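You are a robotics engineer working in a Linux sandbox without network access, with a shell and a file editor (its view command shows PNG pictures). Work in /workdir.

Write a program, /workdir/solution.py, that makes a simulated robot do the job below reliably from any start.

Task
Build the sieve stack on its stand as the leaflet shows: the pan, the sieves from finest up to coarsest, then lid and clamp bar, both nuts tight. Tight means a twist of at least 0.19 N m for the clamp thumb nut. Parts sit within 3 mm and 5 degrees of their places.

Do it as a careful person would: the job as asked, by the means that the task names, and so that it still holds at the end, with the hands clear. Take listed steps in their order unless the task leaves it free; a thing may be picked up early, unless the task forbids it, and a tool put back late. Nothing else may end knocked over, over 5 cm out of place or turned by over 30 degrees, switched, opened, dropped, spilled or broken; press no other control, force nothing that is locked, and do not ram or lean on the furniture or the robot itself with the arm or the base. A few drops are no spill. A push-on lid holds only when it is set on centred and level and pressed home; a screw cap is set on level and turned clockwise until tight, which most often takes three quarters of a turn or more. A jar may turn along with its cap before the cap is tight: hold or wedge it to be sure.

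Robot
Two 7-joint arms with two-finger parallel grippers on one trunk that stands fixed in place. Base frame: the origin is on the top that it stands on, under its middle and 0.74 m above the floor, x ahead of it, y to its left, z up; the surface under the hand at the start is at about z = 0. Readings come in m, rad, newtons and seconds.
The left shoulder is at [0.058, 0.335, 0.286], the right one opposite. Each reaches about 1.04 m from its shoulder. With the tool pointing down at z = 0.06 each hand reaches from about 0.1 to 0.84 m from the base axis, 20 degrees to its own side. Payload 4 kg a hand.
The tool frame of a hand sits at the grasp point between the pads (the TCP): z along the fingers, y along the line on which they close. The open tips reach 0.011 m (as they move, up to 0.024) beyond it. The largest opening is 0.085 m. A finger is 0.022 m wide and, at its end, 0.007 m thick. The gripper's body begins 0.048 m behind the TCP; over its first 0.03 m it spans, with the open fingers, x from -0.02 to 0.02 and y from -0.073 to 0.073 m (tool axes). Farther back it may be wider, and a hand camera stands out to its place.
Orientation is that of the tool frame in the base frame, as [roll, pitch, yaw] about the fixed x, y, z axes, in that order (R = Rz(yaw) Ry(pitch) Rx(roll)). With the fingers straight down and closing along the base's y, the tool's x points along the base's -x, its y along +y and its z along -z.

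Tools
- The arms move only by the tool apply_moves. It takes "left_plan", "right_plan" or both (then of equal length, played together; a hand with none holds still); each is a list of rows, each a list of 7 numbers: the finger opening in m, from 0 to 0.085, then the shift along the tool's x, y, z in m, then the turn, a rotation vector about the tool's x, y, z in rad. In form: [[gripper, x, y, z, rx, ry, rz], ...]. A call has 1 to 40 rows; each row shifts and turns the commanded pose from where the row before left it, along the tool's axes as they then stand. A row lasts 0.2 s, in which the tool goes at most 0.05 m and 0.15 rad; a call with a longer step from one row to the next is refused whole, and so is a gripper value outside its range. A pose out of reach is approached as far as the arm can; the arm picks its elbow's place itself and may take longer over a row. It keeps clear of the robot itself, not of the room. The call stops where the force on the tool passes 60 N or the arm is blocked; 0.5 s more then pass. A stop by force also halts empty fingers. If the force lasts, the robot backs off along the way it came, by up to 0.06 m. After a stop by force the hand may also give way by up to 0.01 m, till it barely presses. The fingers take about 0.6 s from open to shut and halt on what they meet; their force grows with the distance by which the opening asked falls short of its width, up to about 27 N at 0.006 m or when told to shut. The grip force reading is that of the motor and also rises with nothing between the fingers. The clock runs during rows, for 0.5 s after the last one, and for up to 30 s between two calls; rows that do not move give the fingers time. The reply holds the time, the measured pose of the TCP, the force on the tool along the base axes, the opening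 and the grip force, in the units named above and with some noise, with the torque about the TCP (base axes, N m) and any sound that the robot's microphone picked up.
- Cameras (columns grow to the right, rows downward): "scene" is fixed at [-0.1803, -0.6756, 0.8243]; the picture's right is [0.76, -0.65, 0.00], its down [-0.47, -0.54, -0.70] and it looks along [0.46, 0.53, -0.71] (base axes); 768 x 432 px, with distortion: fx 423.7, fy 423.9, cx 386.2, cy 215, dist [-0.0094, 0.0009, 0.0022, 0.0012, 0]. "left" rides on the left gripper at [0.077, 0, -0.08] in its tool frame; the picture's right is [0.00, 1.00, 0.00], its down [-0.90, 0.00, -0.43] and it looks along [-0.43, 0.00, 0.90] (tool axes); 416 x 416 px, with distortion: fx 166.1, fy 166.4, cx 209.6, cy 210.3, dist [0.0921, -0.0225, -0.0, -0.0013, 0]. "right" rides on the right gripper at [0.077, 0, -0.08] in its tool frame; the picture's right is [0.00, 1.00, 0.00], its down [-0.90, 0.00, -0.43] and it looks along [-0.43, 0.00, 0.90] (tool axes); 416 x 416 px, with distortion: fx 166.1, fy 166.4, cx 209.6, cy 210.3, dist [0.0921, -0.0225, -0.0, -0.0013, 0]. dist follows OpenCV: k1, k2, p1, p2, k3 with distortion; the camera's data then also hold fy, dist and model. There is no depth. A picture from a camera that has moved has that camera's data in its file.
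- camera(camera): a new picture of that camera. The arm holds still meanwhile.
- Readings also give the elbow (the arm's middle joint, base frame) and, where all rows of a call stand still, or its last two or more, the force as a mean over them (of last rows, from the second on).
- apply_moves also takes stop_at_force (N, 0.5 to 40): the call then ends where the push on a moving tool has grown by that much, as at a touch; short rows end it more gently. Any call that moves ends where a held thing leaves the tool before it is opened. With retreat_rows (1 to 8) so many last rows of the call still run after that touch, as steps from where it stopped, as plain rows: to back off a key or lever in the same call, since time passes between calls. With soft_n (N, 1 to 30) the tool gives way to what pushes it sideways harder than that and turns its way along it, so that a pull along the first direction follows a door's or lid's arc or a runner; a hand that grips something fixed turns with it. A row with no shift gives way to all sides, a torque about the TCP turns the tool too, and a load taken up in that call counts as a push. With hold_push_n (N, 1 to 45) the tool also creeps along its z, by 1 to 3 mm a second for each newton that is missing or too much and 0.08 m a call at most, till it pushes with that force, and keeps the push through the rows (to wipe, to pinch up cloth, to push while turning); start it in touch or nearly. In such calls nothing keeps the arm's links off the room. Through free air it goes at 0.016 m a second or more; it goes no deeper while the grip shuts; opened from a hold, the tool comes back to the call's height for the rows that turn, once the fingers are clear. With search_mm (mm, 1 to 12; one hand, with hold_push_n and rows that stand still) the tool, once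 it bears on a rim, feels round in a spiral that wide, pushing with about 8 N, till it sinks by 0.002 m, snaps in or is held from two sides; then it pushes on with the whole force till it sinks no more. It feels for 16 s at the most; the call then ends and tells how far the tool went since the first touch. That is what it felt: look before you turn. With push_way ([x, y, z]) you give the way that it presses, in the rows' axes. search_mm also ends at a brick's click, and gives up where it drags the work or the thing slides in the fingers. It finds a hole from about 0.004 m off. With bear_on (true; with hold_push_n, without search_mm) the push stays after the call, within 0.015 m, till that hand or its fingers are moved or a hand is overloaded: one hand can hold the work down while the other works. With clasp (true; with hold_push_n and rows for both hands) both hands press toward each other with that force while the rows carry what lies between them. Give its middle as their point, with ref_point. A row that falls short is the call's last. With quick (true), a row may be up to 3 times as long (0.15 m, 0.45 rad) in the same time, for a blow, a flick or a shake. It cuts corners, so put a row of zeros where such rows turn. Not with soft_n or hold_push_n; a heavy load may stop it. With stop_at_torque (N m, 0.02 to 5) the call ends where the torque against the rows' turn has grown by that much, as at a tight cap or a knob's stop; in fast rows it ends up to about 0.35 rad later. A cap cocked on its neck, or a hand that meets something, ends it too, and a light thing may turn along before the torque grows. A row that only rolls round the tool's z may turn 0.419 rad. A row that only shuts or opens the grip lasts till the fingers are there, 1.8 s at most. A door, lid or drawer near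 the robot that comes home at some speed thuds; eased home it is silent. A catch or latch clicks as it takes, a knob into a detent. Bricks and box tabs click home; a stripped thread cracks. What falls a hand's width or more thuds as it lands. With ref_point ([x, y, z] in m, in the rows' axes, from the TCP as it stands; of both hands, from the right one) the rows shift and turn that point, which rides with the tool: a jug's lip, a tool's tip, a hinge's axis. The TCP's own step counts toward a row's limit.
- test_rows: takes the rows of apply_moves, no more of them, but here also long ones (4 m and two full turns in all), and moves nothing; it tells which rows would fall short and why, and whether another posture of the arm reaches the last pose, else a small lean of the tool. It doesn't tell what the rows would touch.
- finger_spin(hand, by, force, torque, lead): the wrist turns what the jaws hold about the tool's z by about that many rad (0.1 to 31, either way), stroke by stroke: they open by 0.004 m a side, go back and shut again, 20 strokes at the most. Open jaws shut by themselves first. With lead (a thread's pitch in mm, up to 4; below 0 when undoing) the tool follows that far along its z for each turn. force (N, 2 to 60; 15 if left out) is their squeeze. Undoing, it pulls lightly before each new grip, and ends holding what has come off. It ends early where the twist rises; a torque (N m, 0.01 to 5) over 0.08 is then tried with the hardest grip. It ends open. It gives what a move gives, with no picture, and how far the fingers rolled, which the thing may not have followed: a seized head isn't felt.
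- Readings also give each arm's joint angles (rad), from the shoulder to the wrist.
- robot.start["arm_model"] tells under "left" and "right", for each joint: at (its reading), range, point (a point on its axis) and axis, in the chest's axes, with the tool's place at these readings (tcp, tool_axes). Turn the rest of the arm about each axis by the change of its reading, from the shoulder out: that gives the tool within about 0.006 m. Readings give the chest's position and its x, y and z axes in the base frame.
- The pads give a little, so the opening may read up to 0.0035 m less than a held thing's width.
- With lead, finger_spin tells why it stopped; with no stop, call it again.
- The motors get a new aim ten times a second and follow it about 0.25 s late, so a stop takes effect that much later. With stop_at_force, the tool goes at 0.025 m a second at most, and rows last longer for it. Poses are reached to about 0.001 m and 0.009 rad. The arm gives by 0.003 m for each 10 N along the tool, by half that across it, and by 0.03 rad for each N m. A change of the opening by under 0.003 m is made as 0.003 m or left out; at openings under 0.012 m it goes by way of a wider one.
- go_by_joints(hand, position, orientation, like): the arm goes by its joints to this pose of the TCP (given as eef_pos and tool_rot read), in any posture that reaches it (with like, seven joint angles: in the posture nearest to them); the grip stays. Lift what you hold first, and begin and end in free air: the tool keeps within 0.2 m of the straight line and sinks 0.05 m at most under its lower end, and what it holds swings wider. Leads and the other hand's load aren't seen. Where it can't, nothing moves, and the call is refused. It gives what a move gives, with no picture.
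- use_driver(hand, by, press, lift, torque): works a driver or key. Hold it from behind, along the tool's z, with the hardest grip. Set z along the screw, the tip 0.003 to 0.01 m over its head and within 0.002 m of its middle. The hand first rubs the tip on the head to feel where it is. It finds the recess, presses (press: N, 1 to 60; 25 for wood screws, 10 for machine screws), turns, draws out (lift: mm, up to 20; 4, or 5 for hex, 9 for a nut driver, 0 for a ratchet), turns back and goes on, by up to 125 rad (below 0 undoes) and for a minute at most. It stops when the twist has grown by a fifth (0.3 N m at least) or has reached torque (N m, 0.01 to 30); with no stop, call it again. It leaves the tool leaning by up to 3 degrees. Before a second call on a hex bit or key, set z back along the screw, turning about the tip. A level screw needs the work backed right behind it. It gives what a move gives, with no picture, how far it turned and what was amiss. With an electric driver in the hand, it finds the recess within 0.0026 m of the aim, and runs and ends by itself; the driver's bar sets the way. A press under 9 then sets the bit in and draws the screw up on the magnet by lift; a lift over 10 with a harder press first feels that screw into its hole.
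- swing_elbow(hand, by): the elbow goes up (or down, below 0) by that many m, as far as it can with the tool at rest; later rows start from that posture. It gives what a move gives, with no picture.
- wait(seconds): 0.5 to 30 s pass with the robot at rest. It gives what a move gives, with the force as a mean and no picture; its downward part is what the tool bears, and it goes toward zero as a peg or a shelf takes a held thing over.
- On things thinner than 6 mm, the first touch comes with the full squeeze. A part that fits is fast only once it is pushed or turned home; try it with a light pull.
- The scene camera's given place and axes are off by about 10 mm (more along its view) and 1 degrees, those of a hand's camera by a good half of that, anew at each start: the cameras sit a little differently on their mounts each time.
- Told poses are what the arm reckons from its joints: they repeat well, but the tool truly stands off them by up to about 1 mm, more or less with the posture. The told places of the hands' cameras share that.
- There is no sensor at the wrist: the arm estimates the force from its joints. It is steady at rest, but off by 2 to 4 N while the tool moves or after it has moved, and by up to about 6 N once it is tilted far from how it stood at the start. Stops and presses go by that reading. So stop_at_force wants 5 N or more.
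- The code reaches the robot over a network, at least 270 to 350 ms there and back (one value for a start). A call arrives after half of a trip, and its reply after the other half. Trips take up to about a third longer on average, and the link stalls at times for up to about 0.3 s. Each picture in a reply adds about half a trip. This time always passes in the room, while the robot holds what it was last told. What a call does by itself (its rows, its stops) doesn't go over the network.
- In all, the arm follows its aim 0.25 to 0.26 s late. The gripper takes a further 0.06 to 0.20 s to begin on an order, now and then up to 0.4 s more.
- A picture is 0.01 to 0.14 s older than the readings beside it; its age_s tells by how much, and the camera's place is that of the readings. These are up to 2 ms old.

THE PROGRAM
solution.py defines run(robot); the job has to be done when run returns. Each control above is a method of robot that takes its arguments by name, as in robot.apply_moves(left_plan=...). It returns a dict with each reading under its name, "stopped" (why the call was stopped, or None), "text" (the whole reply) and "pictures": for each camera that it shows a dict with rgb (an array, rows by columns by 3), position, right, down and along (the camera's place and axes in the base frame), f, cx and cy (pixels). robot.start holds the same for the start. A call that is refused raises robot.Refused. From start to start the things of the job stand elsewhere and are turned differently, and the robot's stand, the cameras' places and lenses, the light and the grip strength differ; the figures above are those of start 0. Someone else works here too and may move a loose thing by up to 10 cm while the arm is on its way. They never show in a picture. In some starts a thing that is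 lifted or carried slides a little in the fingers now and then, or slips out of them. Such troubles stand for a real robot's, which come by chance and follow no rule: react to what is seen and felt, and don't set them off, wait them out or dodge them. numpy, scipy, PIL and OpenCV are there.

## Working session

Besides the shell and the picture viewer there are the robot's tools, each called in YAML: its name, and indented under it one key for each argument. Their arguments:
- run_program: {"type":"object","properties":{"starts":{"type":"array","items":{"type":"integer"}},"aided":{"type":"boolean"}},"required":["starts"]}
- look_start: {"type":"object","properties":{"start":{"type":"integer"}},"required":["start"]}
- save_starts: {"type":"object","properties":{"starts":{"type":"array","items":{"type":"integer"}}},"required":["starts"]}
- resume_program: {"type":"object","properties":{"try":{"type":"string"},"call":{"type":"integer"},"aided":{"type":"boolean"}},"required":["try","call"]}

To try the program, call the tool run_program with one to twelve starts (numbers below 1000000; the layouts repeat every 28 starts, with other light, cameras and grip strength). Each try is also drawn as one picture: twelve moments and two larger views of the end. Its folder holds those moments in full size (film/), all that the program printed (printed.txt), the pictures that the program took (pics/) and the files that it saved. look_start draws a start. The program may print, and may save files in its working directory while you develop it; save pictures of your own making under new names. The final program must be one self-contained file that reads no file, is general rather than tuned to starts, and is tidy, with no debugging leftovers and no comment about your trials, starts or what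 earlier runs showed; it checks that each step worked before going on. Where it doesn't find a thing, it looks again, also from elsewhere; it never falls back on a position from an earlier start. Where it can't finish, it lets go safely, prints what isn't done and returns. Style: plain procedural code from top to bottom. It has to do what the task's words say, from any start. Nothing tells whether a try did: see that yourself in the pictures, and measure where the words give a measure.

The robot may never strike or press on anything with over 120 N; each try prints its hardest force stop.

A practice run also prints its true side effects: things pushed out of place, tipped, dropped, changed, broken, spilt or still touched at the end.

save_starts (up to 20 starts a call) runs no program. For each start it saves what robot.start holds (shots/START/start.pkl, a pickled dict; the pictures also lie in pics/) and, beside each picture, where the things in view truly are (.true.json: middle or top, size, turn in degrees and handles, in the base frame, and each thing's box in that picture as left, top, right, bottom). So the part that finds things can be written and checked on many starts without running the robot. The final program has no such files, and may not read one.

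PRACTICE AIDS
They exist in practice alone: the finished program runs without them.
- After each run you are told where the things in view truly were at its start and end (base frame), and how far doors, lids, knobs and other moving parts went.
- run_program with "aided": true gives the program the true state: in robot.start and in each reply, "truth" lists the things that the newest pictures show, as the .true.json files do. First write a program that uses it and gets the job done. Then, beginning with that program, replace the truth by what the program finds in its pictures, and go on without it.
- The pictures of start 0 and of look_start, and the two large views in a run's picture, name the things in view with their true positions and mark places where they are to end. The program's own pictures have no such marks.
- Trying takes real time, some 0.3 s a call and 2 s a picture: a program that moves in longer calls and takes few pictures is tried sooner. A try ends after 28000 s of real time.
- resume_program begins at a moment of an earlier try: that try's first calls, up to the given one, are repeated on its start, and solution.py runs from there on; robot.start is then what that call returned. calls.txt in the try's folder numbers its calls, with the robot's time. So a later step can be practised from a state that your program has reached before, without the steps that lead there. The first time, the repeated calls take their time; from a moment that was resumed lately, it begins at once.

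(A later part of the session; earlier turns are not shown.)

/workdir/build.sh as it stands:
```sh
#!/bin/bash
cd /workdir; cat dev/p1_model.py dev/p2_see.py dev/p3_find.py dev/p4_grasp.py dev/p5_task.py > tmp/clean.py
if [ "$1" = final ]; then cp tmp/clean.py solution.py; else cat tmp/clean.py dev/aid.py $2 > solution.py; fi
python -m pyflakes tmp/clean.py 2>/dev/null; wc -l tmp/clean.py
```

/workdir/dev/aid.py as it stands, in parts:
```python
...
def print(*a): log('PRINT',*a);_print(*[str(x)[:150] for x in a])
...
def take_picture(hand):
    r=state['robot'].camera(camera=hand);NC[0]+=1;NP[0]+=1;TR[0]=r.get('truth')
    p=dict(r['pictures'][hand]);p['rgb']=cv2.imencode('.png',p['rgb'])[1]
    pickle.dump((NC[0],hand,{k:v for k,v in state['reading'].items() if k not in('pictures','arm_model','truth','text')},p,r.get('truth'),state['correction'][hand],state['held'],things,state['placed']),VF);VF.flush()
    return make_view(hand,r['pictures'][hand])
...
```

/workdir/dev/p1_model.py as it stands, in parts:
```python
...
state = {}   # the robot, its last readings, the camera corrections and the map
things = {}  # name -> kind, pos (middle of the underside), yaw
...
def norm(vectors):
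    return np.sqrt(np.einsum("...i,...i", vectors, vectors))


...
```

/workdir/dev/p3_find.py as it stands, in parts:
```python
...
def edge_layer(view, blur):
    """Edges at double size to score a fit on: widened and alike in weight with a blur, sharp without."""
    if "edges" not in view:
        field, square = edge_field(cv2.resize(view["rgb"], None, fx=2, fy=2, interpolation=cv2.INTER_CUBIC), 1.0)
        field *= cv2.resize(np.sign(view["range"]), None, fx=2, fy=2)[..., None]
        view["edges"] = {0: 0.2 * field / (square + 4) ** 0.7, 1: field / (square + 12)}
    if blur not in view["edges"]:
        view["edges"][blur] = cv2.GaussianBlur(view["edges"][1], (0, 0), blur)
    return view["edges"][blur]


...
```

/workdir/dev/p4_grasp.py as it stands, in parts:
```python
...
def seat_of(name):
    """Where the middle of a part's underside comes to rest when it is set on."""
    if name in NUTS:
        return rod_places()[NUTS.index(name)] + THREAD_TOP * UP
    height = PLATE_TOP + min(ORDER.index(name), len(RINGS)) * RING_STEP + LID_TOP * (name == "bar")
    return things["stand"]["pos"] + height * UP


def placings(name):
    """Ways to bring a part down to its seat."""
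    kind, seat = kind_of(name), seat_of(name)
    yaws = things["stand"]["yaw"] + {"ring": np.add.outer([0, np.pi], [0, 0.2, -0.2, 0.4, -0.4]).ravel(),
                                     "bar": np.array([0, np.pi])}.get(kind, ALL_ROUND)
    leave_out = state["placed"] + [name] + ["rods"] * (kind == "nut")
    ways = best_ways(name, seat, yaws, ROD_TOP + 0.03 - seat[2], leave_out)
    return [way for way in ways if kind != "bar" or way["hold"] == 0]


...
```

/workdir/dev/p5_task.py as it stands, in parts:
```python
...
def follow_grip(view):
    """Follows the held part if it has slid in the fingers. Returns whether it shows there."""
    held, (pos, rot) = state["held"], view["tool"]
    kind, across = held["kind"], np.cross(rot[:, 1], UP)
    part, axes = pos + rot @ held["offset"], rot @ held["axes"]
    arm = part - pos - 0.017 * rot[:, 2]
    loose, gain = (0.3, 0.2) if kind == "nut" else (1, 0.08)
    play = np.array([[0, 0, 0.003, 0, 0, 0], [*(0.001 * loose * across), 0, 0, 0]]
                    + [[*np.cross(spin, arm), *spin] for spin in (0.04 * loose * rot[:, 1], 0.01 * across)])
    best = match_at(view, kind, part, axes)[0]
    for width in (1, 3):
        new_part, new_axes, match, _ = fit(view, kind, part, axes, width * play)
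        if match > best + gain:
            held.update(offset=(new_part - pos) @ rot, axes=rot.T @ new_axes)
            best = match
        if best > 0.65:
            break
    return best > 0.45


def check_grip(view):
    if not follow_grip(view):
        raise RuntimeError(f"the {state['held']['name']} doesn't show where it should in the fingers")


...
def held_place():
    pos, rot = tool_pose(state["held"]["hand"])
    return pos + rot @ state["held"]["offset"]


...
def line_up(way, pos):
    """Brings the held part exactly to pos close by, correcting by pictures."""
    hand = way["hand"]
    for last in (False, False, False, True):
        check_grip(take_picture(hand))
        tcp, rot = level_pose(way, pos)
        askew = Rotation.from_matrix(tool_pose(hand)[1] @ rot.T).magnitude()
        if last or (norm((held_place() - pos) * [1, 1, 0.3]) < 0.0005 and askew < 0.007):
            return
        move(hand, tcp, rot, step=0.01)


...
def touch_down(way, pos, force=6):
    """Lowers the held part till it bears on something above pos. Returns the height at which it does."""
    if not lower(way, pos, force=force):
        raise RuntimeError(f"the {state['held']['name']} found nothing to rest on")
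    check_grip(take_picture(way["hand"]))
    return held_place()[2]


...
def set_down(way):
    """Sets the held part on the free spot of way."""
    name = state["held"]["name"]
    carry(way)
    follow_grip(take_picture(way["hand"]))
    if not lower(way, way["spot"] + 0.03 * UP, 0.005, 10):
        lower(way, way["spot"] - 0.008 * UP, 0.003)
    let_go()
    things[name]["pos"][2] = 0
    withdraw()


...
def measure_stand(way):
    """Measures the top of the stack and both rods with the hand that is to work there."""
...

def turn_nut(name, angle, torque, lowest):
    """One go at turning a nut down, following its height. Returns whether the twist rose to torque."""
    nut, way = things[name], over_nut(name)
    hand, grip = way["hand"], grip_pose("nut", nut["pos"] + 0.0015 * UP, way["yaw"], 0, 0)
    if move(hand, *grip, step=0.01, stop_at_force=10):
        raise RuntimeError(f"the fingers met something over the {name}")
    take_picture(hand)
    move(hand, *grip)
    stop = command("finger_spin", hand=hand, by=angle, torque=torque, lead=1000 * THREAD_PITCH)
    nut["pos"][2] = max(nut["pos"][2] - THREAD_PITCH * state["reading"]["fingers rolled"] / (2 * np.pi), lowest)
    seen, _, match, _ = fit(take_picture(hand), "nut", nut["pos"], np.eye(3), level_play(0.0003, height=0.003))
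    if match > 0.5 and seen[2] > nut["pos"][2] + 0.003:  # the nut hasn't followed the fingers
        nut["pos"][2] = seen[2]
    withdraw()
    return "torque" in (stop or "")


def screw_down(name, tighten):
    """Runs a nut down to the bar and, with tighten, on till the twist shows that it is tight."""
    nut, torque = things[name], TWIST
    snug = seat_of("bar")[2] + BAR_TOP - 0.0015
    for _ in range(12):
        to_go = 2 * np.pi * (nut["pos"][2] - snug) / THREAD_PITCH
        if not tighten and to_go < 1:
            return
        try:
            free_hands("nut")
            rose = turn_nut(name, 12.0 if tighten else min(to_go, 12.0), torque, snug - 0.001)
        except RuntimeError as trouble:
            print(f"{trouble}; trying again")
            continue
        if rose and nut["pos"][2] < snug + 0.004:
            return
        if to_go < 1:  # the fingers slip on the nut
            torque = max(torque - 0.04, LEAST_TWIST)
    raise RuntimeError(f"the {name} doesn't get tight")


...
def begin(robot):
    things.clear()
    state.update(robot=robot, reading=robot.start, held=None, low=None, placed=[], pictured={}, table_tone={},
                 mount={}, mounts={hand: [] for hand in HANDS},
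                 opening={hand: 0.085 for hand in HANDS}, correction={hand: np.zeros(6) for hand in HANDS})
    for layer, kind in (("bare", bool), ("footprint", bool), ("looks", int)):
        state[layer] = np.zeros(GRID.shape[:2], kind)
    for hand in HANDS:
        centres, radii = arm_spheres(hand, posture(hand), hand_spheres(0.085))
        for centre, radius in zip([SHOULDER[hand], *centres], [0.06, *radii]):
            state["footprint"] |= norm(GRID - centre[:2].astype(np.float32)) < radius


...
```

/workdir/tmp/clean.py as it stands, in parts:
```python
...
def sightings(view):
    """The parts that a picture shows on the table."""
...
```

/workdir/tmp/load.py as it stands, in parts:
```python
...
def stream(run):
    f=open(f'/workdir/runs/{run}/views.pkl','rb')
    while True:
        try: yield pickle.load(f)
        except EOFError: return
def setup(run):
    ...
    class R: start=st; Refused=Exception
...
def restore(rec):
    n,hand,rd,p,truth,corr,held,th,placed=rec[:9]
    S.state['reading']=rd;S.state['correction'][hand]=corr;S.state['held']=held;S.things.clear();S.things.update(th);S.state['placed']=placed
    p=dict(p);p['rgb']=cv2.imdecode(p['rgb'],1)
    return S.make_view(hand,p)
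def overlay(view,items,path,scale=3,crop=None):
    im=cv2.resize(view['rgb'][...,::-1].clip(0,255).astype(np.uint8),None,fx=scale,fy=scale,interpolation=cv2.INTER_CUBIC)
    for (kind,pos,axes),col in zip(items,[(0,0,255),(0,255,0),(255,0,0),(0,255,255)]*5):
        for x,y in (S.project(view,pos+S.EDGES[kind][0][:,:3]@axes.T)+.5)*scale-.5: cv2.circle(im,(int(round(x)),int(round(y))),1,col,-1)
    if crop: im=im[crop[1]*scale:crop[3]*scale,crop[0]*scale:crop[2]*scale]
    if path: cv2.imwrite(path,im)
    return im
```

```bash
cd /workdir && sed -n 255,316p runs/016_start18/log.txt | cut -c1-200; grep -n spin runs/016_start18/log.txt | cut -c1-260
```

```text
  908.3 #511    fit track lid d [-0.6 -0.2  0. ] r [0. 0. 0.] m 0.96 seen 0.93 err [-0.7  0.3  0. ] tilt 0
  911.4 #513    fit track lid d [ 0. -0.  0.] r [0. 0. 0.] m 0.96 seen 0.78 err [-0.7  0.3  0. ] tilt 0
  916.9 #517    fit take_hold lid d [0.1 0.  0. ] r [0. 0. 0.] m 0.90 seen 0.70 err [-0.7  0.2 -0. ] tilt 0
  916.9 #517    grip m 0.90 err [-0.7  0.2 -0. ] tilt 0
  916.9 #518    grip m 0.91 err [-0.7  0.2 -0. ] tilt 0
  919.2 #520    grip m 0.91 err [-0.6  0.9 -0. ] tilt 0
  920.7 #522    grip m 0.91 err [ 0.1 -0.1 -0.2] tilt 0
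  920.7 #522 line_up [ 0.   -0.46  0.33] [-0.0001 -0.0004  0.0004] F [-1.5 -0.8  2. ] cpu 0.2
  922.7 #524    fit check_seat lid d [ 0.2 -0.5 -0.7] r [-0.008 -0.001  0.002] m 0.95 seen 0.77 err [ 0.3 -0.  -0.7] tilt 0
  927.0 #527    fit find_top lid d [ 0.2 -0.1  0. ] r [0. 0. 0.] m 0.91 seen 1.00 err [ 0.5 -0.2  0. ] tilt 0
  929.5 #529    fit find_rod rod d [0.6 0.1 0. ] r [0. 0. 0.] m 0.91 seen 1.00 err [-0.3  1.2  0. ] tilt 0
  934.5 #532    fit find_rod rod d [1.1 0.  0. ] r [0. 0. 0.] m 0.90 seen 1.00 err [ 0.3 -0.5  0. ] tilt 0
  934.5 #532 measure_stand right [0.359  0.0544 0.    ] 0.1318 cpu 0.2
  937.3 #535    fit track lid d [-0.5 -0.1  0. ] r [0. 0. 0.] m 0.95 seen 0.96 err [ 0.1 -0.3  0. ] tilt 0
  940.4 #537    fit track lid d [-0.1 -0.3  0. ] r [0. 0. 0.] m 0.93 seen 0.78 err [-0.  -0.6  0. ] tilt 0
  946.0 #541    fit take_hold lid d [0.3 0.  0. ] r [0. 0. 0.] m 0.87 seen 0.70 err [-0.8  0.7 -0. ] tilt 0
  946.0 #541    grip m 0.87 err [-0.8  0.7 -0. ] tilt 0
  946.0 #542    grip m 0.87 err [-0.8  0.7  0. ] tilt 0
  948.1 #544    grip m 0.92 err [-0.5  0.5  0.3] tilt 0
  949.6 #546    grip m 0.91 err [-0.3  0.4 -0.3] tilt 0
  949.6 #546 line_up [-0.32  0.05  0.18] [-0.0013  0.0002  0.    ] F [-0.1 -1.6  2.1] cpu 0.2
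  951.6 #548    fit check_seat lid d [ 0.3 -0.7 -0.6] r [-0.005  0.003  0.018] m 0.94 seen 0.77 err [-0.7 -0.3 -0.6] tilt 0
  956.0 #551    fit find_top lid d [0.5 0.1 0. ] r [0. 0. 0.] m 0.92 seen 1.00 err [-0.3 -0.2  0. ] tilt 0
  958.5 #553    fit find_rod rod d [-0.4 -0.5  0. ] r [0. 0. 0.] m 0.96 seen 1.00 err [-0.5  0.8  0. ] tilt 0
  963.5 #556    fit find_rod rod d [-0.6  0.2  0. ] r [0. 0. 0.] m 0.91 seen 1.00 err [-0.5 -0.3  0. ] tilt 0
  963.5 #556 measure_stand right [0.3585 0.0542 0.    ] 0.1279 cpu 0.2
  966.3 #559    fit track lid d [-0.6 -0.2  0. ] r [0. 0. 0.] m 0.95 seen 0.92 err [-0.8 -0.5  0. ] tilt 0
  969.5 #561    fit track lid d [0.1 0.1 0. ] r [0. 0. 0.] m 0.95 seen 0.78 err [-0.7 -0.4  0. ] tilt 0
  974.5 #565    fit take_hold lid d [-0.3 -0.   0. ] r [0. 0. 0.] m 0.92 seen 0.70 err [-1.1  0.1 -0. ] tilt 0
  974.5 #565    grip m 0.92 err [-1.1  0.1 -0. ] tilt 0
  974.5 #566    grip m 0.92 err [-1.1  0.1 -0. ] tilt 0
  974.5 #566 line_up [ 0.36 -0.13 -0.5 ] [0.0001 0.     0.0012] F [ 0.3 -1.6 -0.1] cpu 0.1
  976.8 #568    fit check_seat lid d [ 0.5 -0.3 -0.5] r [-0.005  0.003 -0.008] m 0.93 seen 0.78 err [-1.   0.1 -0.5] tilt 0
  980.4 #571    fit find_top lid d [0.7 0.1 0. ] r [0. 0. 0.] m 0.91 seen 1.00 err [-0.3  0.1  0. ] tilt 0
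  983.1 #573    fit find_rod rod d [-0.2  0.2  0. ] r [0. 0. 0.] m 0.95 seen 1.00 err [-0.7  0.9  0. ] tilt 0
  987.3 #576    fit find_rod rod d [0.8 0.1 0. ] r [0. 0. 0.] m 0.91 seen 1.00 err [ 0.4 -0.1  0. ] tilt 0
  987.3 #576 measure_stand right [0.3589 0.0544 0.    ] 0.1290 cpu 0.2
  987.3 #576 centre_lid [ 0.84 -0.28  0.  ] cpu 2.9
  999.5 #582    fit track bar d [-0.5  0.4  0. ] r [ 0.  0. -0.] m 0.96 seen 0.88 err [-0.6 -0.   0. ] tilt 0
 1002.6 #584    fit track bar d [-0.2 -0.1  0. ] r [ 0.  0. -0.] m 0.91 seen 1.00 err [-0.8 -0.1  0. ] tilt 0
 1007.7 #588    fit take_hold bar d [ 0.1 -0.   0. ] r [0. 0. 0.] m 0.86 seen 0.78 err [-0.6  0.5 -0. ] tilt 0
 1007.7 #588    grip m 0.86 err [-0.6  0.5 -0. ] tilt 0
 1009.7 #589 pick_up bar right hold 0 lean -0.8 w 0.0359 off [ 0.009  -0.      0.0261] q [ 1.39  0.64 -0.    2.41  1.58  0.79  0.13] cpu 0.3
 1016.0 #593    grip m 0.69 err [-0.9 -0.  -0.4] tilt 0
 1017.6 #595    grip m 0.68 err [-0.9  0.4  0. ] tilt 0
 1017.6 #595 line_up [-0.16  0.14  0.05] [-0.0001 -0.0045  0.002 ] F [ 0.4 -1.  -4.3] cpu 0.1
 1021.0 #596 lower False at [0.3593 0.0534 0.2208] - aim [-0.  -0.9  0.8] F [-0.8 -2.2 -3.6] cpu 0.0
 1021.0 #597 SLID bar [ 0.1  0.  -0.2] [-0.     0.008  0.   ] m 0.39 0.63 err [-1.1  0.4 -0.2] tilt 1
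 1025.0 #598    touch
 1025.0 #598 lower True at [0.3592 0.0537 0.203 ] - aim [ 0.4 -0.7  7. ] F [-0.4 -0.5 -2.8] cpu 0.0
 1025.0 #599 SLID bar [-3.2 -0.  -1.1] [ 0.001 -0.038 -0.002] m 0.31 0.41 err [0.1 0.7 2.9] tilt 0
 1025.0 #599 install RAISED the bar doesn't show where it should in the fingers
 1025.0 #599 PRINT the bar doesn't show where it should in the fingers; trying again
 1034.5 #604 SLID bar [3.2 0.  1. ] [-0.002  0.036  0.002] m 0.22 0.54 err [-1.   0.  -0.8] tilt 0
 1037.6 #605 lower False at [0.3006 0.2802 0.0307] - aim [0.6 0.2 0.7] F [-1.6 -0.6 -3. ] cpu 0.0
 1041.0 #606    touch
 1041.0 #606 lower True at [ 0.2999  0.2799 -0.0001] - aim [-0.1 -0.1  7.9] F [-3.7  1.2 -1.6] cpu 0.0
 1043.7 #608 put_back  cpu 0.5
 1085.0 #623 find_again bar [0.2989 0.2806 0.    ] cpu 2.8
 1107.2 #631    fit find_top lid d [-0.6  0.1  0. ] r [0. 0. 0.] m 0.97 seen 1.00 err [-0.9  0.2  0. ] tilt 0
 1109.2 #633    fit find_rod rod d [-0.9 -0.1  0. ] r [0. 0. 0.] m 0.93 seen 1.00 err [-1.1  0.9  0. ] tilt 0
 1111.7 #635    fit find_rod rod d [-0.  -0.1  0. ] r [0. 0. 0.] m 0.78 seen 1.00 err [-0.1 -0.3  0. ] tilt 0
414: 1376.8 #805    spin {'hand': 'right', 'by': 12.0, 'torque': 0.3, 'lead': 1.25} {'stopped': None, 't': 1376.8, 'fingers rolled': 12.008, 'strokes': 5} [0.4457 0.0644 0.2489] [ 0.18  0.09 -0.1 ]
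415: 1376.8 #805     finger_spin STOP None ['fingers rolled: 12.008', 'strokes: 5']
418: 1442.1 #816    spin {'hand': 'right', 'by': 12.0, 'torque': 0.3, 'lead': 1.25} {'stopped': None, 't': 1442.1, 'fingers rolled': 12.008, 'strokes': 5} [0.4466 0.0654 0.2451] [ 0.66 -0.14 -0.22]
419: 1442.1 #816     finger_spin STOP None ['fingers rolled: 12.008', 'strokes: 5']
422: 1508.4 #827    spin {'hand': 'right', 'by': 12.0, 'torque': 0.3, 'lead': 1.25} {'stopped': None, 't': 1508.4, 'fingers rolled': 12.008, 'strokes': 5} [0.4465 0.0653 0.2435] [ 0.6  -0.01 -0.05]
423: 1508.4 #827     finger_spin STOP None ['fingers rolled: 12.008', 'strokes: 5']
426: 1534.3 #838    spin {'hand': 'right', 'by': np.float64(1.675111843077457), 'torque': 0.3, 'lead': 1.25} {'stopped': None, 't': 1534.3, 'fingers rolled': 1.676, 'strokes': 2} [0.4463 0.0642 0.2432] [-0.04  0.2  -0.19]
427: 1534.3 #838     finger_spin STOP None ['fingers rolled: 1.676', 'strokes: 2']
431: 1601.0 #849    spin {'hand': 'right', 'by': 12.0, 'torque': 0.3, 'lead': 1.25} {'stopped': None, 't': 1601.0, 'fingers rolled': 12.008, 'strokes': 5} [0.2712 0.0416 0.248 ] [ 0.22 -0.04 -0.11]
432: 1601.0 #849     finger_spin STOP None ['fingers rolled: 12.008', 'strokes: 5']
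435: 1670.3 #860    spin {'hand': 'right', 'by': 12.0, 'torque': 0.3, 'lead': 1.25} {'stopped': None, 't': 1670.3, 'fingers rolled': 12.008, 'strokes': 5} [0.2717 0.0422 0.2465] [ 0.21 -0.15 -0.02]
436: 1670.3 #860     finger_spin STOP None ['fingers rolled: 12.008', 'strokes: 5']
439: 1739.5 #871    spin {'hand': 'right', 'by': 12.0, 'torque': 0.3, 'lead': 1.25} {'stopped': None, 't': 1739.5, 'fingers rolled': 12.008, 'strokes': 5} [0.2711 0.0419 0.2435] [ 0.05 -0.16 -0.15]
440: 1739.5 #871     finger_spin STOP None ['fingers rolled: 12.008', 'strokes: 5']
443: 1820.5 #882    spin {'hand': 'right', 'by': 12.0, 'torque': 0.3, 'lead': 1.25} {'stopped': None, 't': 1820.5, 'fingers rolled': 9.111, 'strokes': 7} [0.2714 0.0421 0.2422] [ 0.41  0.22 -0.11]
444: 1820.5 #882     finger_spin STOP None ['fingers rolled: 9.111', 'strokes: 7']
447: 1898.8 #892    spin {'hand': 'right', 'by': 12.0, 'torque': 0.3, 'lead': 1.25} {'stopped': None, 't': 1898.8, 'fingers rolled': 7.61, 'strokes': 8} [0.2715 0.0423 0.2437] [0.33 0.16 0.06]
448: 1898.8 #892     finger_spin STOP None ['fingers rolled: 7.61', 'strokes: 8']
451: 1932.4 #902    spin {'hand': 'right', 'by': 12.0, 'torque': 0.26, 'lead': 1.25} {'stopped': 'it turns too hard, or the strokes slip, at about 0.24 N m', 't': 1932.4, 'fingers rolled': 2.251, 'strokes': 3} [0.2721 0.0419 0.2434] [ 0.2  -0.08  0.04]
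452: 1932.4 #902     finger_spin STOP it turns too hard, or the strokes slip, at about 0.24 N m ['fingers rolled: 2.251', 'strokes: 3', 'stopped: it turns too hard, or the strokes slip, at about 0.24 N m']
455: 1981.2 #913    spin {'hand': 'right', 'by': 12.0, 'torque': 0.22, 'lead': 1.25} {'stopped': 'the twist at the wrist rose to the torque asked for', 't': 1981.2, 'fingers rolled': 1.012, 'strokes': 5} [0.2722 0.0416 0.242 ] [ 0.37  0.12 -0.01]
456: 1981.2 #913     finger_spin STOP the twist at the wrist rose to the torque asked for ['fingers rolled: 1.012', 'strokes: 5', 'stopped: the twist at the wrist rose to the torque asked for']
460: 2065.4 #923    spin {'hand': 'right', 'by': 12.0, 'torque': 0.3, 'lead': 1.25} {'stopped': 'the twist at the wrist rose to the torque asked for', 't': 2065.4, 'fingers rolled': 10.071, 'strokes': 8} [0.4461 0.065  0.2429] [ 0.21 -0.32 -0.1 ]
461: 2065.4 #923     finger_spin STOP the twist at the wrist rose to the torque asked for ['fingers rolled: 10.071', 'strokes: 8', 'stopped: the twist at the wrist rose to the torque asked for']
465: 2140.5 #934    spin {'hand': 'right', 'by': 12.0, 'torque': 0.3, 'lead': 1.25} {'stopped': None, 't': 2140.5, 'fingers rolled': 9.948, 'strokes': 8} [0.2713 0.0416 0.2404] [ 0.1  -0.06 -0.19]
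466: 2140.5 #934     finger_spin STOP None ['fingers rolled: 9.948', 'strokes: 8']
469: 2171.1 #945    spin {'hand': 'right', 'by': 12.0, 'torque': 0.26, 'lead': 1.25} {'stopped': 'the twist at the wrist rose to the torque asked for', 't': 2171.1, 'fingers rolled': 0.314, 'strokes': 2} [0.2724 0.0424 0.2422] [ 0.03 -0.05 -0.13]
470: 2171.1 #945     finger_spin STOP the twist at the wrist rose to the torque asked for ['fingers rolled: 0.314', 'strokes: 2', 'stopped: the twist at the wrist rose to the torque asked for']
474: 2245.7 #955    spin {'hand': 'right', 'by': 12.0, 'torque': 0.3, 'lead': 1.25} {'stopped': 'the twist at the wrist rose to the torque asked for', 't': 2245.7, 'fingers rolled': 10.804, 'strokes': 6} [0.4465 0.0646 0.2419] [ 0.31  0.05 -0.13]
475: 2245.7 #955     finger_spin STOP the twist at the wrist rose to the torque asked for ['fingers rolled: 10.804', 'strokes: 6', 'stopped: the twist at the wrist rose to the torque asked for']
```

```bash
cd /workdir/tmp && cat b4.py; cat load.py; python b4.py ../runs/016_start18 ../runs/016_start7 ../runs/016_start0 2>&1 | cut -c1-200 | tail -70
```

```text
from load import *
import re
for run in sys.argv[1:]:
    L=open(f'../runs/{run}/log.txt').read().split('\n')
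    sp={int(re.search(r'#(\d+)',l)[1]):l for l in L if 'spin {' in l}
    prev=None;first=True
    for rec in stream(run):
        call,hand,rd,p,truth=rec[:5]
        if call<min(sp)-3: continue
        pos=np.array(rd[hand+'_eef_pos']);T=[t for t in truth if t['name'].endswith('nut')]
        t=min(T,key=lambda t:S.norm(np.array(t['centre'])-pos))
        if first: print(t);first=False
        if call-1 in sp:
            l=sp[call-1];rolled=float(re.search(r"rolled': ([\d.]+)",l)[1]);st=re.search(r"strokes': (\d+)",l)[1]
            d=np.radians(prev['yaw']-t['yaw'])%(2*np.pi)
            print(run[4:],call,'nut',t['centre'],f"rolled {rolled:.2f} ({rolled%(2*np.pi):.2f}) turned mod {d:.2f} strokes {st}",'TORQUE' if 'torque asked' in l else '','q7',rd[hand+'_joint angles'][6],'hand-nut',((pos-t['centre'])*1000).round(1),'w',rd[hand+'_gripper_width'],'rot',np.round(rd[hand+'_tool_rot'],2))
        prev=t
import sys,pickle,cv2,numpy as np,importlib.util
sys.path.insert(0,'/workdir/tmp')
import clean as S
np.set_printoptions(precision=4,suppress=True,linewidth=170)
def stream(run):
    f=open(f'/workdir/runs/{run}/views.pkl','rb')
    while True:
        try: yield pickle.load(f)
        except EOFError: return
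def setup(run):
    st=pickle.load(open(f'/workdir/runs/{run}/start.pkl','rb'))
    class R: start=st; Refused=Exception
    S.begin(R)
    for h in S.HANDS: S.table_pixels(S.make_view(h,st['pictures'][h]))
    try:
        s,th=pickle.load(open(f'/workdir/runs/{run}/map.pkl','rb'))
        S.state.update({k:(v.astype(np.float32) if k.startswith('to_') else v) for k,v in s.items()});S.things.update(th)
    except FileNotFoundError: pass
    return st
def restore(rec):
    n,hand,rd,p,truth,corr,held,th,placed=rec[:9]
    S.state['reading']=rd;S.state['correction'][hand]=corr;S.state['held']=held;S.things.clear();S.things.update(th);S.state['placed']=placed
    p=dict(p);p['rgb']=cv2.imdecode(p['rgb'],1)
    return S.make_view(hand,p)
def overlay(view,items,path,scale=3,crop=None):
    im=cv2.resize(view['rgb'][...,::-1].clip(0,255).astype(np.uint8),None,fx=scale,fy=scale,interpolation=cv2.INTER_CUBIC)
    for (kind,pos,axes),col in zip(items,[(0,0,255),(0,255,0),(255,0,0),(0,255,255)]*5):
        for x,y in (S.project(view,pos+S.EDGES[kind][0][:,:3]@axes.T)+.5)*scale-.5: cv2.circle(im,(int(round(x)),int(round(y))),1,col,-1)
    if crop: im=im[crop[1]*scale:crop[3]*scale,crop[0]*scale:crop[2]*scale]
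    if path: cv2.imwrite(path,im)
    return im
{'name': 'clamp thumb nut', 'centre': [0.446, 0.065, 0.23], 'size': [0.027, 0.027, 0.016], 'yaw': 67.0, 'tilt': 0, 'foot_top_z': [0.222, 0.238]}
uns/016_start18 806 nut [0.446, 0.065, 0.228] rolled 12.01 (5.72) turned mod 5.72 strokes 5  q7 -2.414 hand-nut [-0.3 -0.6 20.9] w 0.0403 rot [-3.13 -0.   -1.78]
uns/016_start18 817 nut [0.446, 0.065, 0.225] rolled 12.01 (5.72) turned mod 5.76 strokes 5  q7 -2.882 hand-nut [ 0.6  0.4 20.1] w 0.0407 rot [ 3.14 -0.   -2.32]
uns/016_start18 828 nut [0.446, 0.065, 0.223] rolled 12.01 (5.72) turned mod 5.74 strokes 5  q7 -2.889 hand-nut [ 0.5  0.3 20.5] w 0.0407 rot [-3.14  0.   -2.32]
uns/016_start18 839 nut [0.446, 0.065, 0.222] rolled 1.68 (1.68) turned mod 1.68 strokes 2  q7 -2.058 hand-nut [ 0.3 -0.8 21.2] w 0.0407 rot [-3.14  0.   -1.42]
uns/016_start18 850 nut [0.272, 0.043, 0.228] rolled 12.01 (5.72) turned mod 5.71 strokes 5  q7 -2.902 hand-nut [-0.8 -1.4 20. ] w 0.0407 rot [ 3.13  0.   -2.05]
uns/016_start18 861 nut [0.272, 0.043, 0.225] rolled 12.01 (5.72) turned mod 5.64 strokes 5  q7 -2.911 hand-nut [-0.3 -0.8 21.5] w 0.0403 rot [ 3.14 -0.   -2.05]
uns/016_start18 872 nut [0.272, 0.043, 0.223] rolled 12.01 (5.72) turned mod 5.71 strokes 5  q7 -2.915 hand-nut [-0.9 -1.1 20.5] w 0.0392 rot [-3.13 -0.   -2.05]
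uns/016_start18 883 nut [0.272, 0.043, 0.222] rolled 9.11 (2.83) turned mod 3.47 strokes 7  q7 -0.257 hand-nut [-0.6 -0.9 20.2] w 0.0396 rot [ 3.14 -0.    0.85]
uns/016_start18 893 nut [0.272, 0.043, 0.222] rolled 7.61 (1.33) turned mod 0.00 strokes 8  q7 -1.412 hand-nut [-0.5 -0.7 21.7] w 0.0407 rot [-3.14 -0.   -0.45]
uns/016_start18 903 nut [0.272, 0.043, 0.222] rolled 2.25 (2.25) turned mod 0.00 strokes 3  q7 -3.061 hand-nut [ 0.1 -1.1 21.4] w 0.0403 rot [ 3.14  0.   -2.44]
uns/016_start18 914 nut [0.272, 0.043, 0.222] rolled 1.01 (1.01) turned mod 6.27 strokes 5 TORQUE q7 -1.894 hand-nut [ 0.2 -1.4 20. ] w 0.0407 rot [-3.14 -0.01 -0.92]
uns/016_start18 924 nut [0.446, 0.065, 0.222] rolled 10.07 (3.79) turned mod 3.04 strokes 8 TORQUE q7 1.445 hand-nut [ 0.1  0.  20.9] w 0.0403 rot [-3.14  0.    2.49]
uns/016_start18 935 nut [0.272, 0.043, 0.222] rolled 9.95 (3.66) turned mod 0.02 strokes 8  q7 -2.993 hand-nut [-0.7 -1.4 18.4] w 0.0396 rot [-3.14 -0.   -2.01]
uns/016_start18 946 nut [0.272, 0.043, 0.222] rolled 0.31 (0.31) turned mod 0.00 strokes 2 TORQUE q7 -0.836 hand-nut [ 0.4 -0.6 20.2] w 0.0403 rot [-3.14  0.    0.19]
uns/016_start18 956 nut [0.446, 0.065, 0.222] rolled 10.80 (4.52) turned mod 0.02 strokes 6 TORQUE q7 -1.349 hand-nut [ 0.5 -0.4 19.9] w 0.0403 rot [ 3.14  0.01 -0.64]
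{'name': 'clamp thumb nut', 'centre': [0.273, 0.071, 0.23], 'size': [0.027, 0.027, 0.016], 'yaw': -23.0, 'tilt': 0, 'foot_top_z': [0.222, 0.238]}
uns/016_start7 555 nut [0.273, 0.071, 0.228] rolled 12.01 (5.72) turned mod 5.69 strokes 5  q7 -2.332 hand-nut [-0.3 -0.4 19.4] w 0.0408 rot [ 3.13  0.   -1.52]
uns/016_start7 566 nut [0.273, 0.071, 0.225] rolled 12.01 (5.72) turned mod 5.65 strokes 5  q7 -2.824 hand-nut [-0.5 -0.9 21.8] w 0.0403 rot [-3.14  0.01 -2.04]
uns/016_start7 577 nut [0.273, 0.071, 0.223] rolled 12.01 (5.72) turned mod 5.74 strokes 5  q7 -2.822 hand-nut [-0.4 -0.5 21.2] w 0.0393 rot [ 3.14 -0.01 -2.05]
uns/016_start7 588 nut [0.273, 0.071, 0.223] rolled 1.68 (1.68) turned mod 1.69 strokes 2  q7 -2.142 hand-nut [-0.6 -0.5 20. ] w 0.0393 rot [-3.14  0.   -1.15]
uns/016_start7 599 nut [0.448, 0.082, 0.228] rolled 12.01 (5.72) turned mod 5.62 strokes 6  q7 -0.075 hand-nut [ 0.1 -0.1 21.2] w 0.0403 rot [ 3.13 -0.    0.83]
uns/016_start7 609 nut [0.448, 0.082, 0.225] rolled 12.01 (5.72) turned mod 5.76 strokes 5  q7 -2.431 hand-nut [ 0.1 -0.4 21.4] w 0.0393 rot [-3.14  0.   -1.8 ]
uns/016_start7 620 nut [0.448, 0.082, 0.223] rolled 12.01 (5.72) turned mod 5.72 strokes 6  q7 -0.066 hand-nut [ 0.5  0.1 21.5] w 0.0393 rot [-3.14 -0.01  0.83]
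uns/016_start7 630 nut [0.448, 0.082, 0.222] rolled 9.11 (2.83) turned mod 3.47 strokes 8 TORQUE q7 0.138 hand-nut [ 0.2 -0.1 19.6] w 0.0393 rot [ 3.14 -0.01  1.02]
uns/016_start7 641 nut [0.273, 0.071, 0.222] rolled 8.97 (2.69) turned mod 3.04 strokes 7  q7 -2.822 hand-nut [ 0.3  0.4 21.5] w 0.0393 rot [ 3.13  0.01 -2.04]
uns/016_start7 652 nut [0.273, 0.071, 0.222] rolled 8.45 (2.16) turned mod 0.00 strokes 8  q7 -2.791 hand-nut [-0.6 -1.1 20.5] w 0.0393 rot [ 3.14  0.   -2.  ]
uns/016_start7 663 nut [0.273, 0.071, 0.222] rolled 5.60 (5.60) turned mod 0.00 strokes 6 TORQUE q7 -2.597 hand-nut [-0.5 -0.4 20.6] w 0.0393 rot [ 3.14  0.   -2.05]
uns/016_start7 674 nut [0.448, 0.082, 0.222] rolled 0.02 (0.02) turned mod 0.02 strokes 2 TORQUE q7 -0.344 hand-nut [-0.1 -0.4 20.3] w 0.0395 rot [-3.14  0.    0.46]
uns/016_start7 685 nut [0.273, 0.071, 0.222] rolled 12.01 (5.72) turned mod 0.00 strokes 5  q7 -2.358 hand-nut [-0.2  0.5 21.5] w 0.0403 rot [ 3.14 -0.   -1.5 ]
uns/016_start7 696 nut [0.273, 0.071, 0.222] rolled 2.97 (2.97) turned mod 0.00 strokes 4 TORQUE q7 -0.463 hand-nut [-0.2 -0.3 20.9] w 0.0403 rot [-3.14  0.    0.53]
{'name': 'clamp thumb nut', 'centre': [0.411, -0.017, 0.23], 'size': [0.027, 0.027, 0.016], 'yaw': 109.0, 'tilt': 0, 'foot_top_z': [0.222, 0.238]}
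uns/016_start0 623 nut [0.411, -0.017, 0.228] rolled 12.01 (5.72) turned mod 5.76 strokes 5  q7 -2.456 hand-nut [-0.2 -0.5 20.3] w 0.0403 rot [-3.14  0.01 -2.04]
uns/016_start0 634 nut [0.411, -0.017, 0.225] rolled 12.01 (5.72) turned mod 5.67 strokes 5  q7 -2.724 hand-nut [ 0.3 -0.6 20.4] w 0.0407 rot [ 3.14 -0.   -2.3 ]
uns/016_start0 645 nut [0.411, -0.017, 0.223] rolled 12.01 (5.72) turned mod 5.62 strokes 5  q7 -2.737 hand-nut [-0.3 -0.2 21.3] w 0.0403 rot [-3.14 -0.   -2.31]
uns/016_start0 656 nut [0.411, -0.017, 0.223] rolled 1.68 (1.68) turned mod 1.68 strokes 2  q7 -2.011 hand-nut [ 0.2 -0.3 21. ] w 0.0392 rot [ 3.14  0.   -1.42]
uns/016_start0 666 nut [0.235, -0.017, 0.228] rolled 12.01 (5.72) turned mod 5.72 strokes 6  q7 -0.052 hand-nut [ 0.1  0.2 22. ] w 0.0407 rot [-3.14  0.01  1.09]
uns/016_start0 676 nut [0.235, -0.017, 0.225] rolled 12.01 (5.72) turned mod 5.71 strokes 5  q7 -2.611 hand-nut [ 0.1  0.  21.5] w 0.0407 rot [-3.14 -0.01 -1.53]
uns/016_start0 687 nut [0.235, -0.017, 0.223] rolled 12.01 (5.72) turned mod 5.71 strokes 6  q7 -0.082 hand-nut [-0.3  0.5 21.2] w 0.0407 rot [ 3.13 -0.    1.09]
uns/016_start0 697 nut [0.235, -0.017, 0.222] rolled 3.16 (3.16) turned mod 3.60 strokes 4 TORQUE q7 -0.176 hand-nut [-0.2  0.1 21.3] w 0.0403 rot [-3.14 -0.    0.92]
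uns/016_start0 707 nut [0.411, -0.017, 0.222] rolled 6.23 (6.23) turned mod 3.02 strokes 6 TORQUE q7 -2.601 hand-nut [-0.4 -0.3 20.3] w 0.0403 rot [ 3.14  0.   -2.35]
uns/016_start0 718 nut [0.235, -0.017, 0.222] rolled 7.37 (1.08) turned mod 0.00 strokes 9 TORQUE q7 -2.086 hand-nut [ 0.1  0.  19.6] w 0.0403 rot [-3.14  0.01 -1.18]
uns/016_start0 729 nut [0.411, -0.017, 0.222] rolled 0.51 (0.51) turned mod 0.00 strokes 2 TORQUE q7 -0.953 hand-nut [-0.4 -0.3 20.1] w 0.0392 rot [-3.14  0.01 -0.28]
```

```bash
cd /workdir/tmp && cat > c1.py <<'E'
from load import *
run=sys.argv[1];calls=[int(a) for a in sys.argv[2:]]
setup(run);ims=[]
for rec in stream(run):
    if rec[0] in calls:
        v=restore(rec);h=S.state['held'];pos,R=v['tool']
        items=[(h['kind'],pos+R@h['offset'],R@h['axes'])] if h else []
        ims.append(overlay(v,items,None,2))
cv2.imwrite('o.png',np.hstack(ims))
E
python c1.py 016_start18 595 599
```

```text
(no output)
```

View /workdir/tmp/o.png

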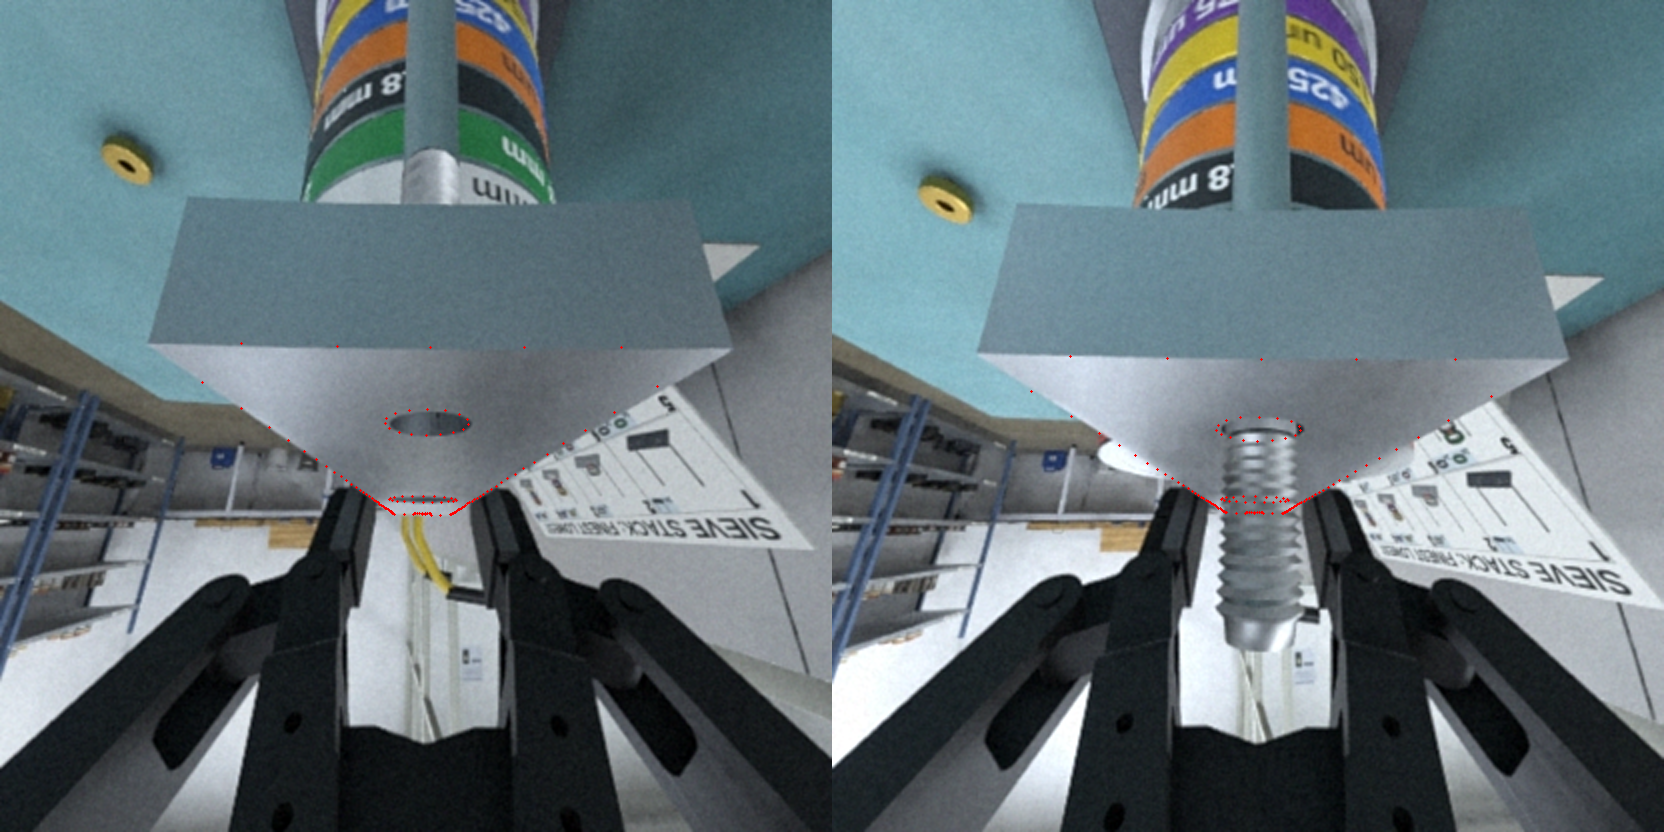

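```bash
cd /workdir && for r in runs/015_* runs/016_*; do echo -n "$r: "; awk '/DONE lid/{f=1} f&&/fit take_hold lid/{n++} /centre_lid/{printf "%d regrasps %s %s %s| ", n, $4,$5,$6; n=0}' $r/log.txt; echo; done; cd tmp; cat > c2.py <<'E'
from load import *
import resource
run='016_start11';setup(run)
print(resource.getrusage(0).ru_maxrss/1e3)
V=[]
for rec in stream(run):
    v=restore(rec);V.append(v);S.sightings(v)
    if len(V)==14: break
print(len(V),resource.getrusage(0).ru_maxrss/1e3)
E
python c2.py
```

```text
runs/015_start0: 
runs/015_start1: 2 regrasps [-0.44 -0.06 0.| 
runs/015_start11: 0 regrasps [-0.16 -0.12 0.| 
runs/015_start19: 0 regrasps [-0.19 -0.2 0.| 
runs/015_start5: 1 regrasps [-0.54 0.17 0.| 0 regrasps [-0. 0.25 0.| 
runs/015_start7: 1 regrasps [0.1 0.36 0.| 
runs/016_start0: 0 regrasps [-0.39 0.56 0.| 
runs/016_start11: 
runs/016_start13: 
runs/016_start18: 3 regrasps [ 0.84 -0.28| 3 regrasps [-0.6 0.67 0.| 
runs/016_start22: 0 regrasps [-0.05 0.02 0.| 0 regrasps [ 0.31 -0.41| 
runs/016_start26: 2 regrasps [0.57 0.06 0.| 
runs/016_start7: 0 regrasps [0.08 0.05 0.| 
runs/016_start9: 2 regrasps [-0.11 -0.02 0.| 
133.112
14 586.812
```

```bash
cd /workdir && cp -r dev dev_bak4 && python - <<'E'
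import re
def sub(path,a,b):
    s=open(path).read();assert s.count(a)==1,(path,a,s.count(a));open(path,'w').write(s.replace(a,b))
sub('dev/p3_find.py','''    if "edges" not in view:
        field, square''','''    if state["edges"].get("view") is not view:
        field, square''')
sub('dev/p3_find.py','''        view["edges"] = {0: 0.2 * field / (square + 4) ** 0.7, 1: field / (square + 12)}
    if blur not in view["edges"]:
        view["edges"][blur] = cv2.GaussianBlur(view["edges"][1], (0, 0), blur)
    return view["edges"][blur]''','''        state["edges"] = {"view": view, 0: 0.2 * field / (square + 4) ** 0.7, 1: field / (square + 12)}
    if blur not in state["edges"]:
        state["edges"][blur] = cv2.GaussianBlur(state["edges"][1], (0, 0), blur)
    return state["edges"][blur]''')
sub('dev/p5_task.py','''placed=[], pictured={}, table_tone={},
                 mount={},''','''placed=[], pictured={}, table_tone={},
                 edges={}, mount={},''')
sub('dev/p5_task.py','''        if match > best + gain:''','''        if match > max(best + gain, 0.5):''')
sub('dev/p5_task.py','''    check_grip(take_picture(way["hand"]))
    return held_place()[2]''','''    follow_grip(take_picture(way["hand"]))
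    return held_place()[2]''')
sub('dev/p4_grasp.py','''    """Ways to bring a part down to its seat."""''','''    """Ways to bring a part down to its seat. The bar is held in the middle, and so that the camera sees its top."""''')
sub('dev/p4_grasp.py','''if kind != "bar" or way["hold"] == 0]''','''if kind != "bar" or (way["hold"] == 0 and way["lean"] > -0.5)]''')
sub('dev/p5_task.py','''    for last in (False, False, False, True):
        measure_stand(way)
        if last or norm(things["lid"]["pos"] - seat_of("lid")) < 0.0007:''','''    for last in (False, False, True):
        measure_stand(way)
        if last or norm(things["lid"]["pos"] - seat_of("lid")) < 0.0008:''')
sub('dev/p5_task.py','''def turn_nut(name, angle, torque, lowest):''','''def turn_nut(name, angle, torque, squeeze, lowest):''')
sub('dev/p5_task.py','''by=angle, torque=torque, lead''','''by=angle, torque=torque, force=squeeze, lead''')
sub('dev/p5_task.py','''            rose = turn_nut(name, 12.0 if tighten else min(to_go, 12.0), torque, snug - 0.001)''','''            angle = float(np.clip(to_go + 6 * tighten, 4 * tighten, 12))
            rose = turn_nut(name, angle, torque, 15 if to_go > 4 else 40, snug - 0.001)''')
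E
./build.sh dev; cd tmp; python c2.py; cat b7.py; timeout 550 python b7.py 11 15 18 24 0 9 2>&1 | cut -c1-330
```

```text
1559 tmp/clean.py
133.428
14 260.188
from load import *
import time
T=pickle.load(open('truth.pkl','rb'));setup('015_start1');rng=np.random.default_rng(int(sys.argv[1]))
S.state['reading']=dict(S.state['reading'])
for h in S.HANDS: S.state['reading'][h+'_joint angles']=S.PARKED;S.state['reading'][h+'_gripper_width']=.03
class Done(Exception): pass
def pu(name,way): raise Done(way)
S.pick_up=pu
def status(name,puts):
    picks=S.pickings(name)
    if not picks: return 'NOPICK',None
    pairs=S.pair_up(picks,puts);t='' if picks[0]['roomy'] else 'tight'
    if pairs: return t,pairs[0][0]
    try: S.hand_over(name,picks,puts)
    except Done as d: return 'ho'+t,d.args[0]
    except RuntimeError: return 'NOHO',None
for L in map(int,sys.argv[1:]):
    t0=time.time();t=T[L];S.things.clear();S.state['placed']=[]
    for n,(p,y) in t.items():
        if n!='leaflet': S.things[n]=dict(kind=S.kind_of(n),pos=np.r_[p,0],yaw=y)
    p,y=t['leaflet'];G=S.level_points(S.GRID,.01)
    S.state['to_tall']=S.signed_distance(S.prism_distance(G,np.array([[*p,y,.11,.06,0,0,1]]))[...,0]<0)
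    side=L in(1,7,11,16,18,22,26,27)
    P=np.array([v[0] for v in t.values()])
    box=(S.GRID[...,1]<.45)&(S.GRID[...,1]>-.45)&(S.GRID[...,0]>-.25)&(S.GRID[...,0]<1.05) if side else (S.GRID[...,0]<p[0]+.13)&(S.GRID[...,0]>-.15)&(abs(S.GRID[...,1])<.72)
    S.state['to_table']=S.signed_distance(box);S.state['to_bounds']=-S.state['to_table']
    out=[]
    for n in S.ORDER:
        puts=S.placings(n)
        if not puts or not puts[0]['roomy']: out.append(f'{n}:PUT{len(puts)}')
        s,w=status(n,puts)
        if s or w['lean']: out.append(f"{n}:{s}{w['lean'] if w else ''}")
        home=S.things[n]['pos'].copy()
        for _ in range(20):
            q=home+S.turn(2,rng.uniform(0,7))@[rng.uniform(.04,.1),0,0];k=S.kind_of(n)
            pts=q+[0,0,.005]+(np.linspace(-.086,.086,7)[:,None]*S.turn(2,S.things[n]['yaw'])[:,0] if k=='bar' else np.zeros((1,3)))
            r={'bar':.02,'nut':.013}.get(k,.053)
            if S.prism_distance(pts,S.prisms([n])).min()>r+.01 and min(S.map_value(S.state['to_tall'],pts).min(),S.map_value(S.state['to_bounds'],pts).min())>r+.01:
                S.things[n]['pos']=q;s,w=status(n,puts)
                if s.isupper() or 'tight' in s: out.append(f"[moved {n} {q[:2].round(2)} {s}]")
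                break
        S.things[n].update(pos=S.seat_of(n),yaw=S.things['stand']['yaw']);S.state['placed'].append(n)
    for n in S.NUTS:
        W=[w for w in S.best_ways(n,S.things[n]['pos'],S.ALL_ROUND,.045,S.state['placed']+['rods']) if w['lean']==0 and abs(w['joints'][6])<.6]
        if not W: out.append('NOSPIN '+n)
    print(L,*out,f'{time.time()-t0:.0f}s',flush=True)
11 pan:0.8 yellow:0.2 bar:0.8 11s
15 lid:-0.2 bar:0.8 12s
18 pan:0.2 lid:0.2 [moved lid [-0.15 -0.01] NOPICK] bar:ho-0.2 12s
24 bar:0.8 12s
0 lid:-0.2 bar:ho-0.2 first nut:tight-0.4 [moved first nut [ 0.06 -0.04] NOPICK] 13s
9 bar:tight0.6 13s
```

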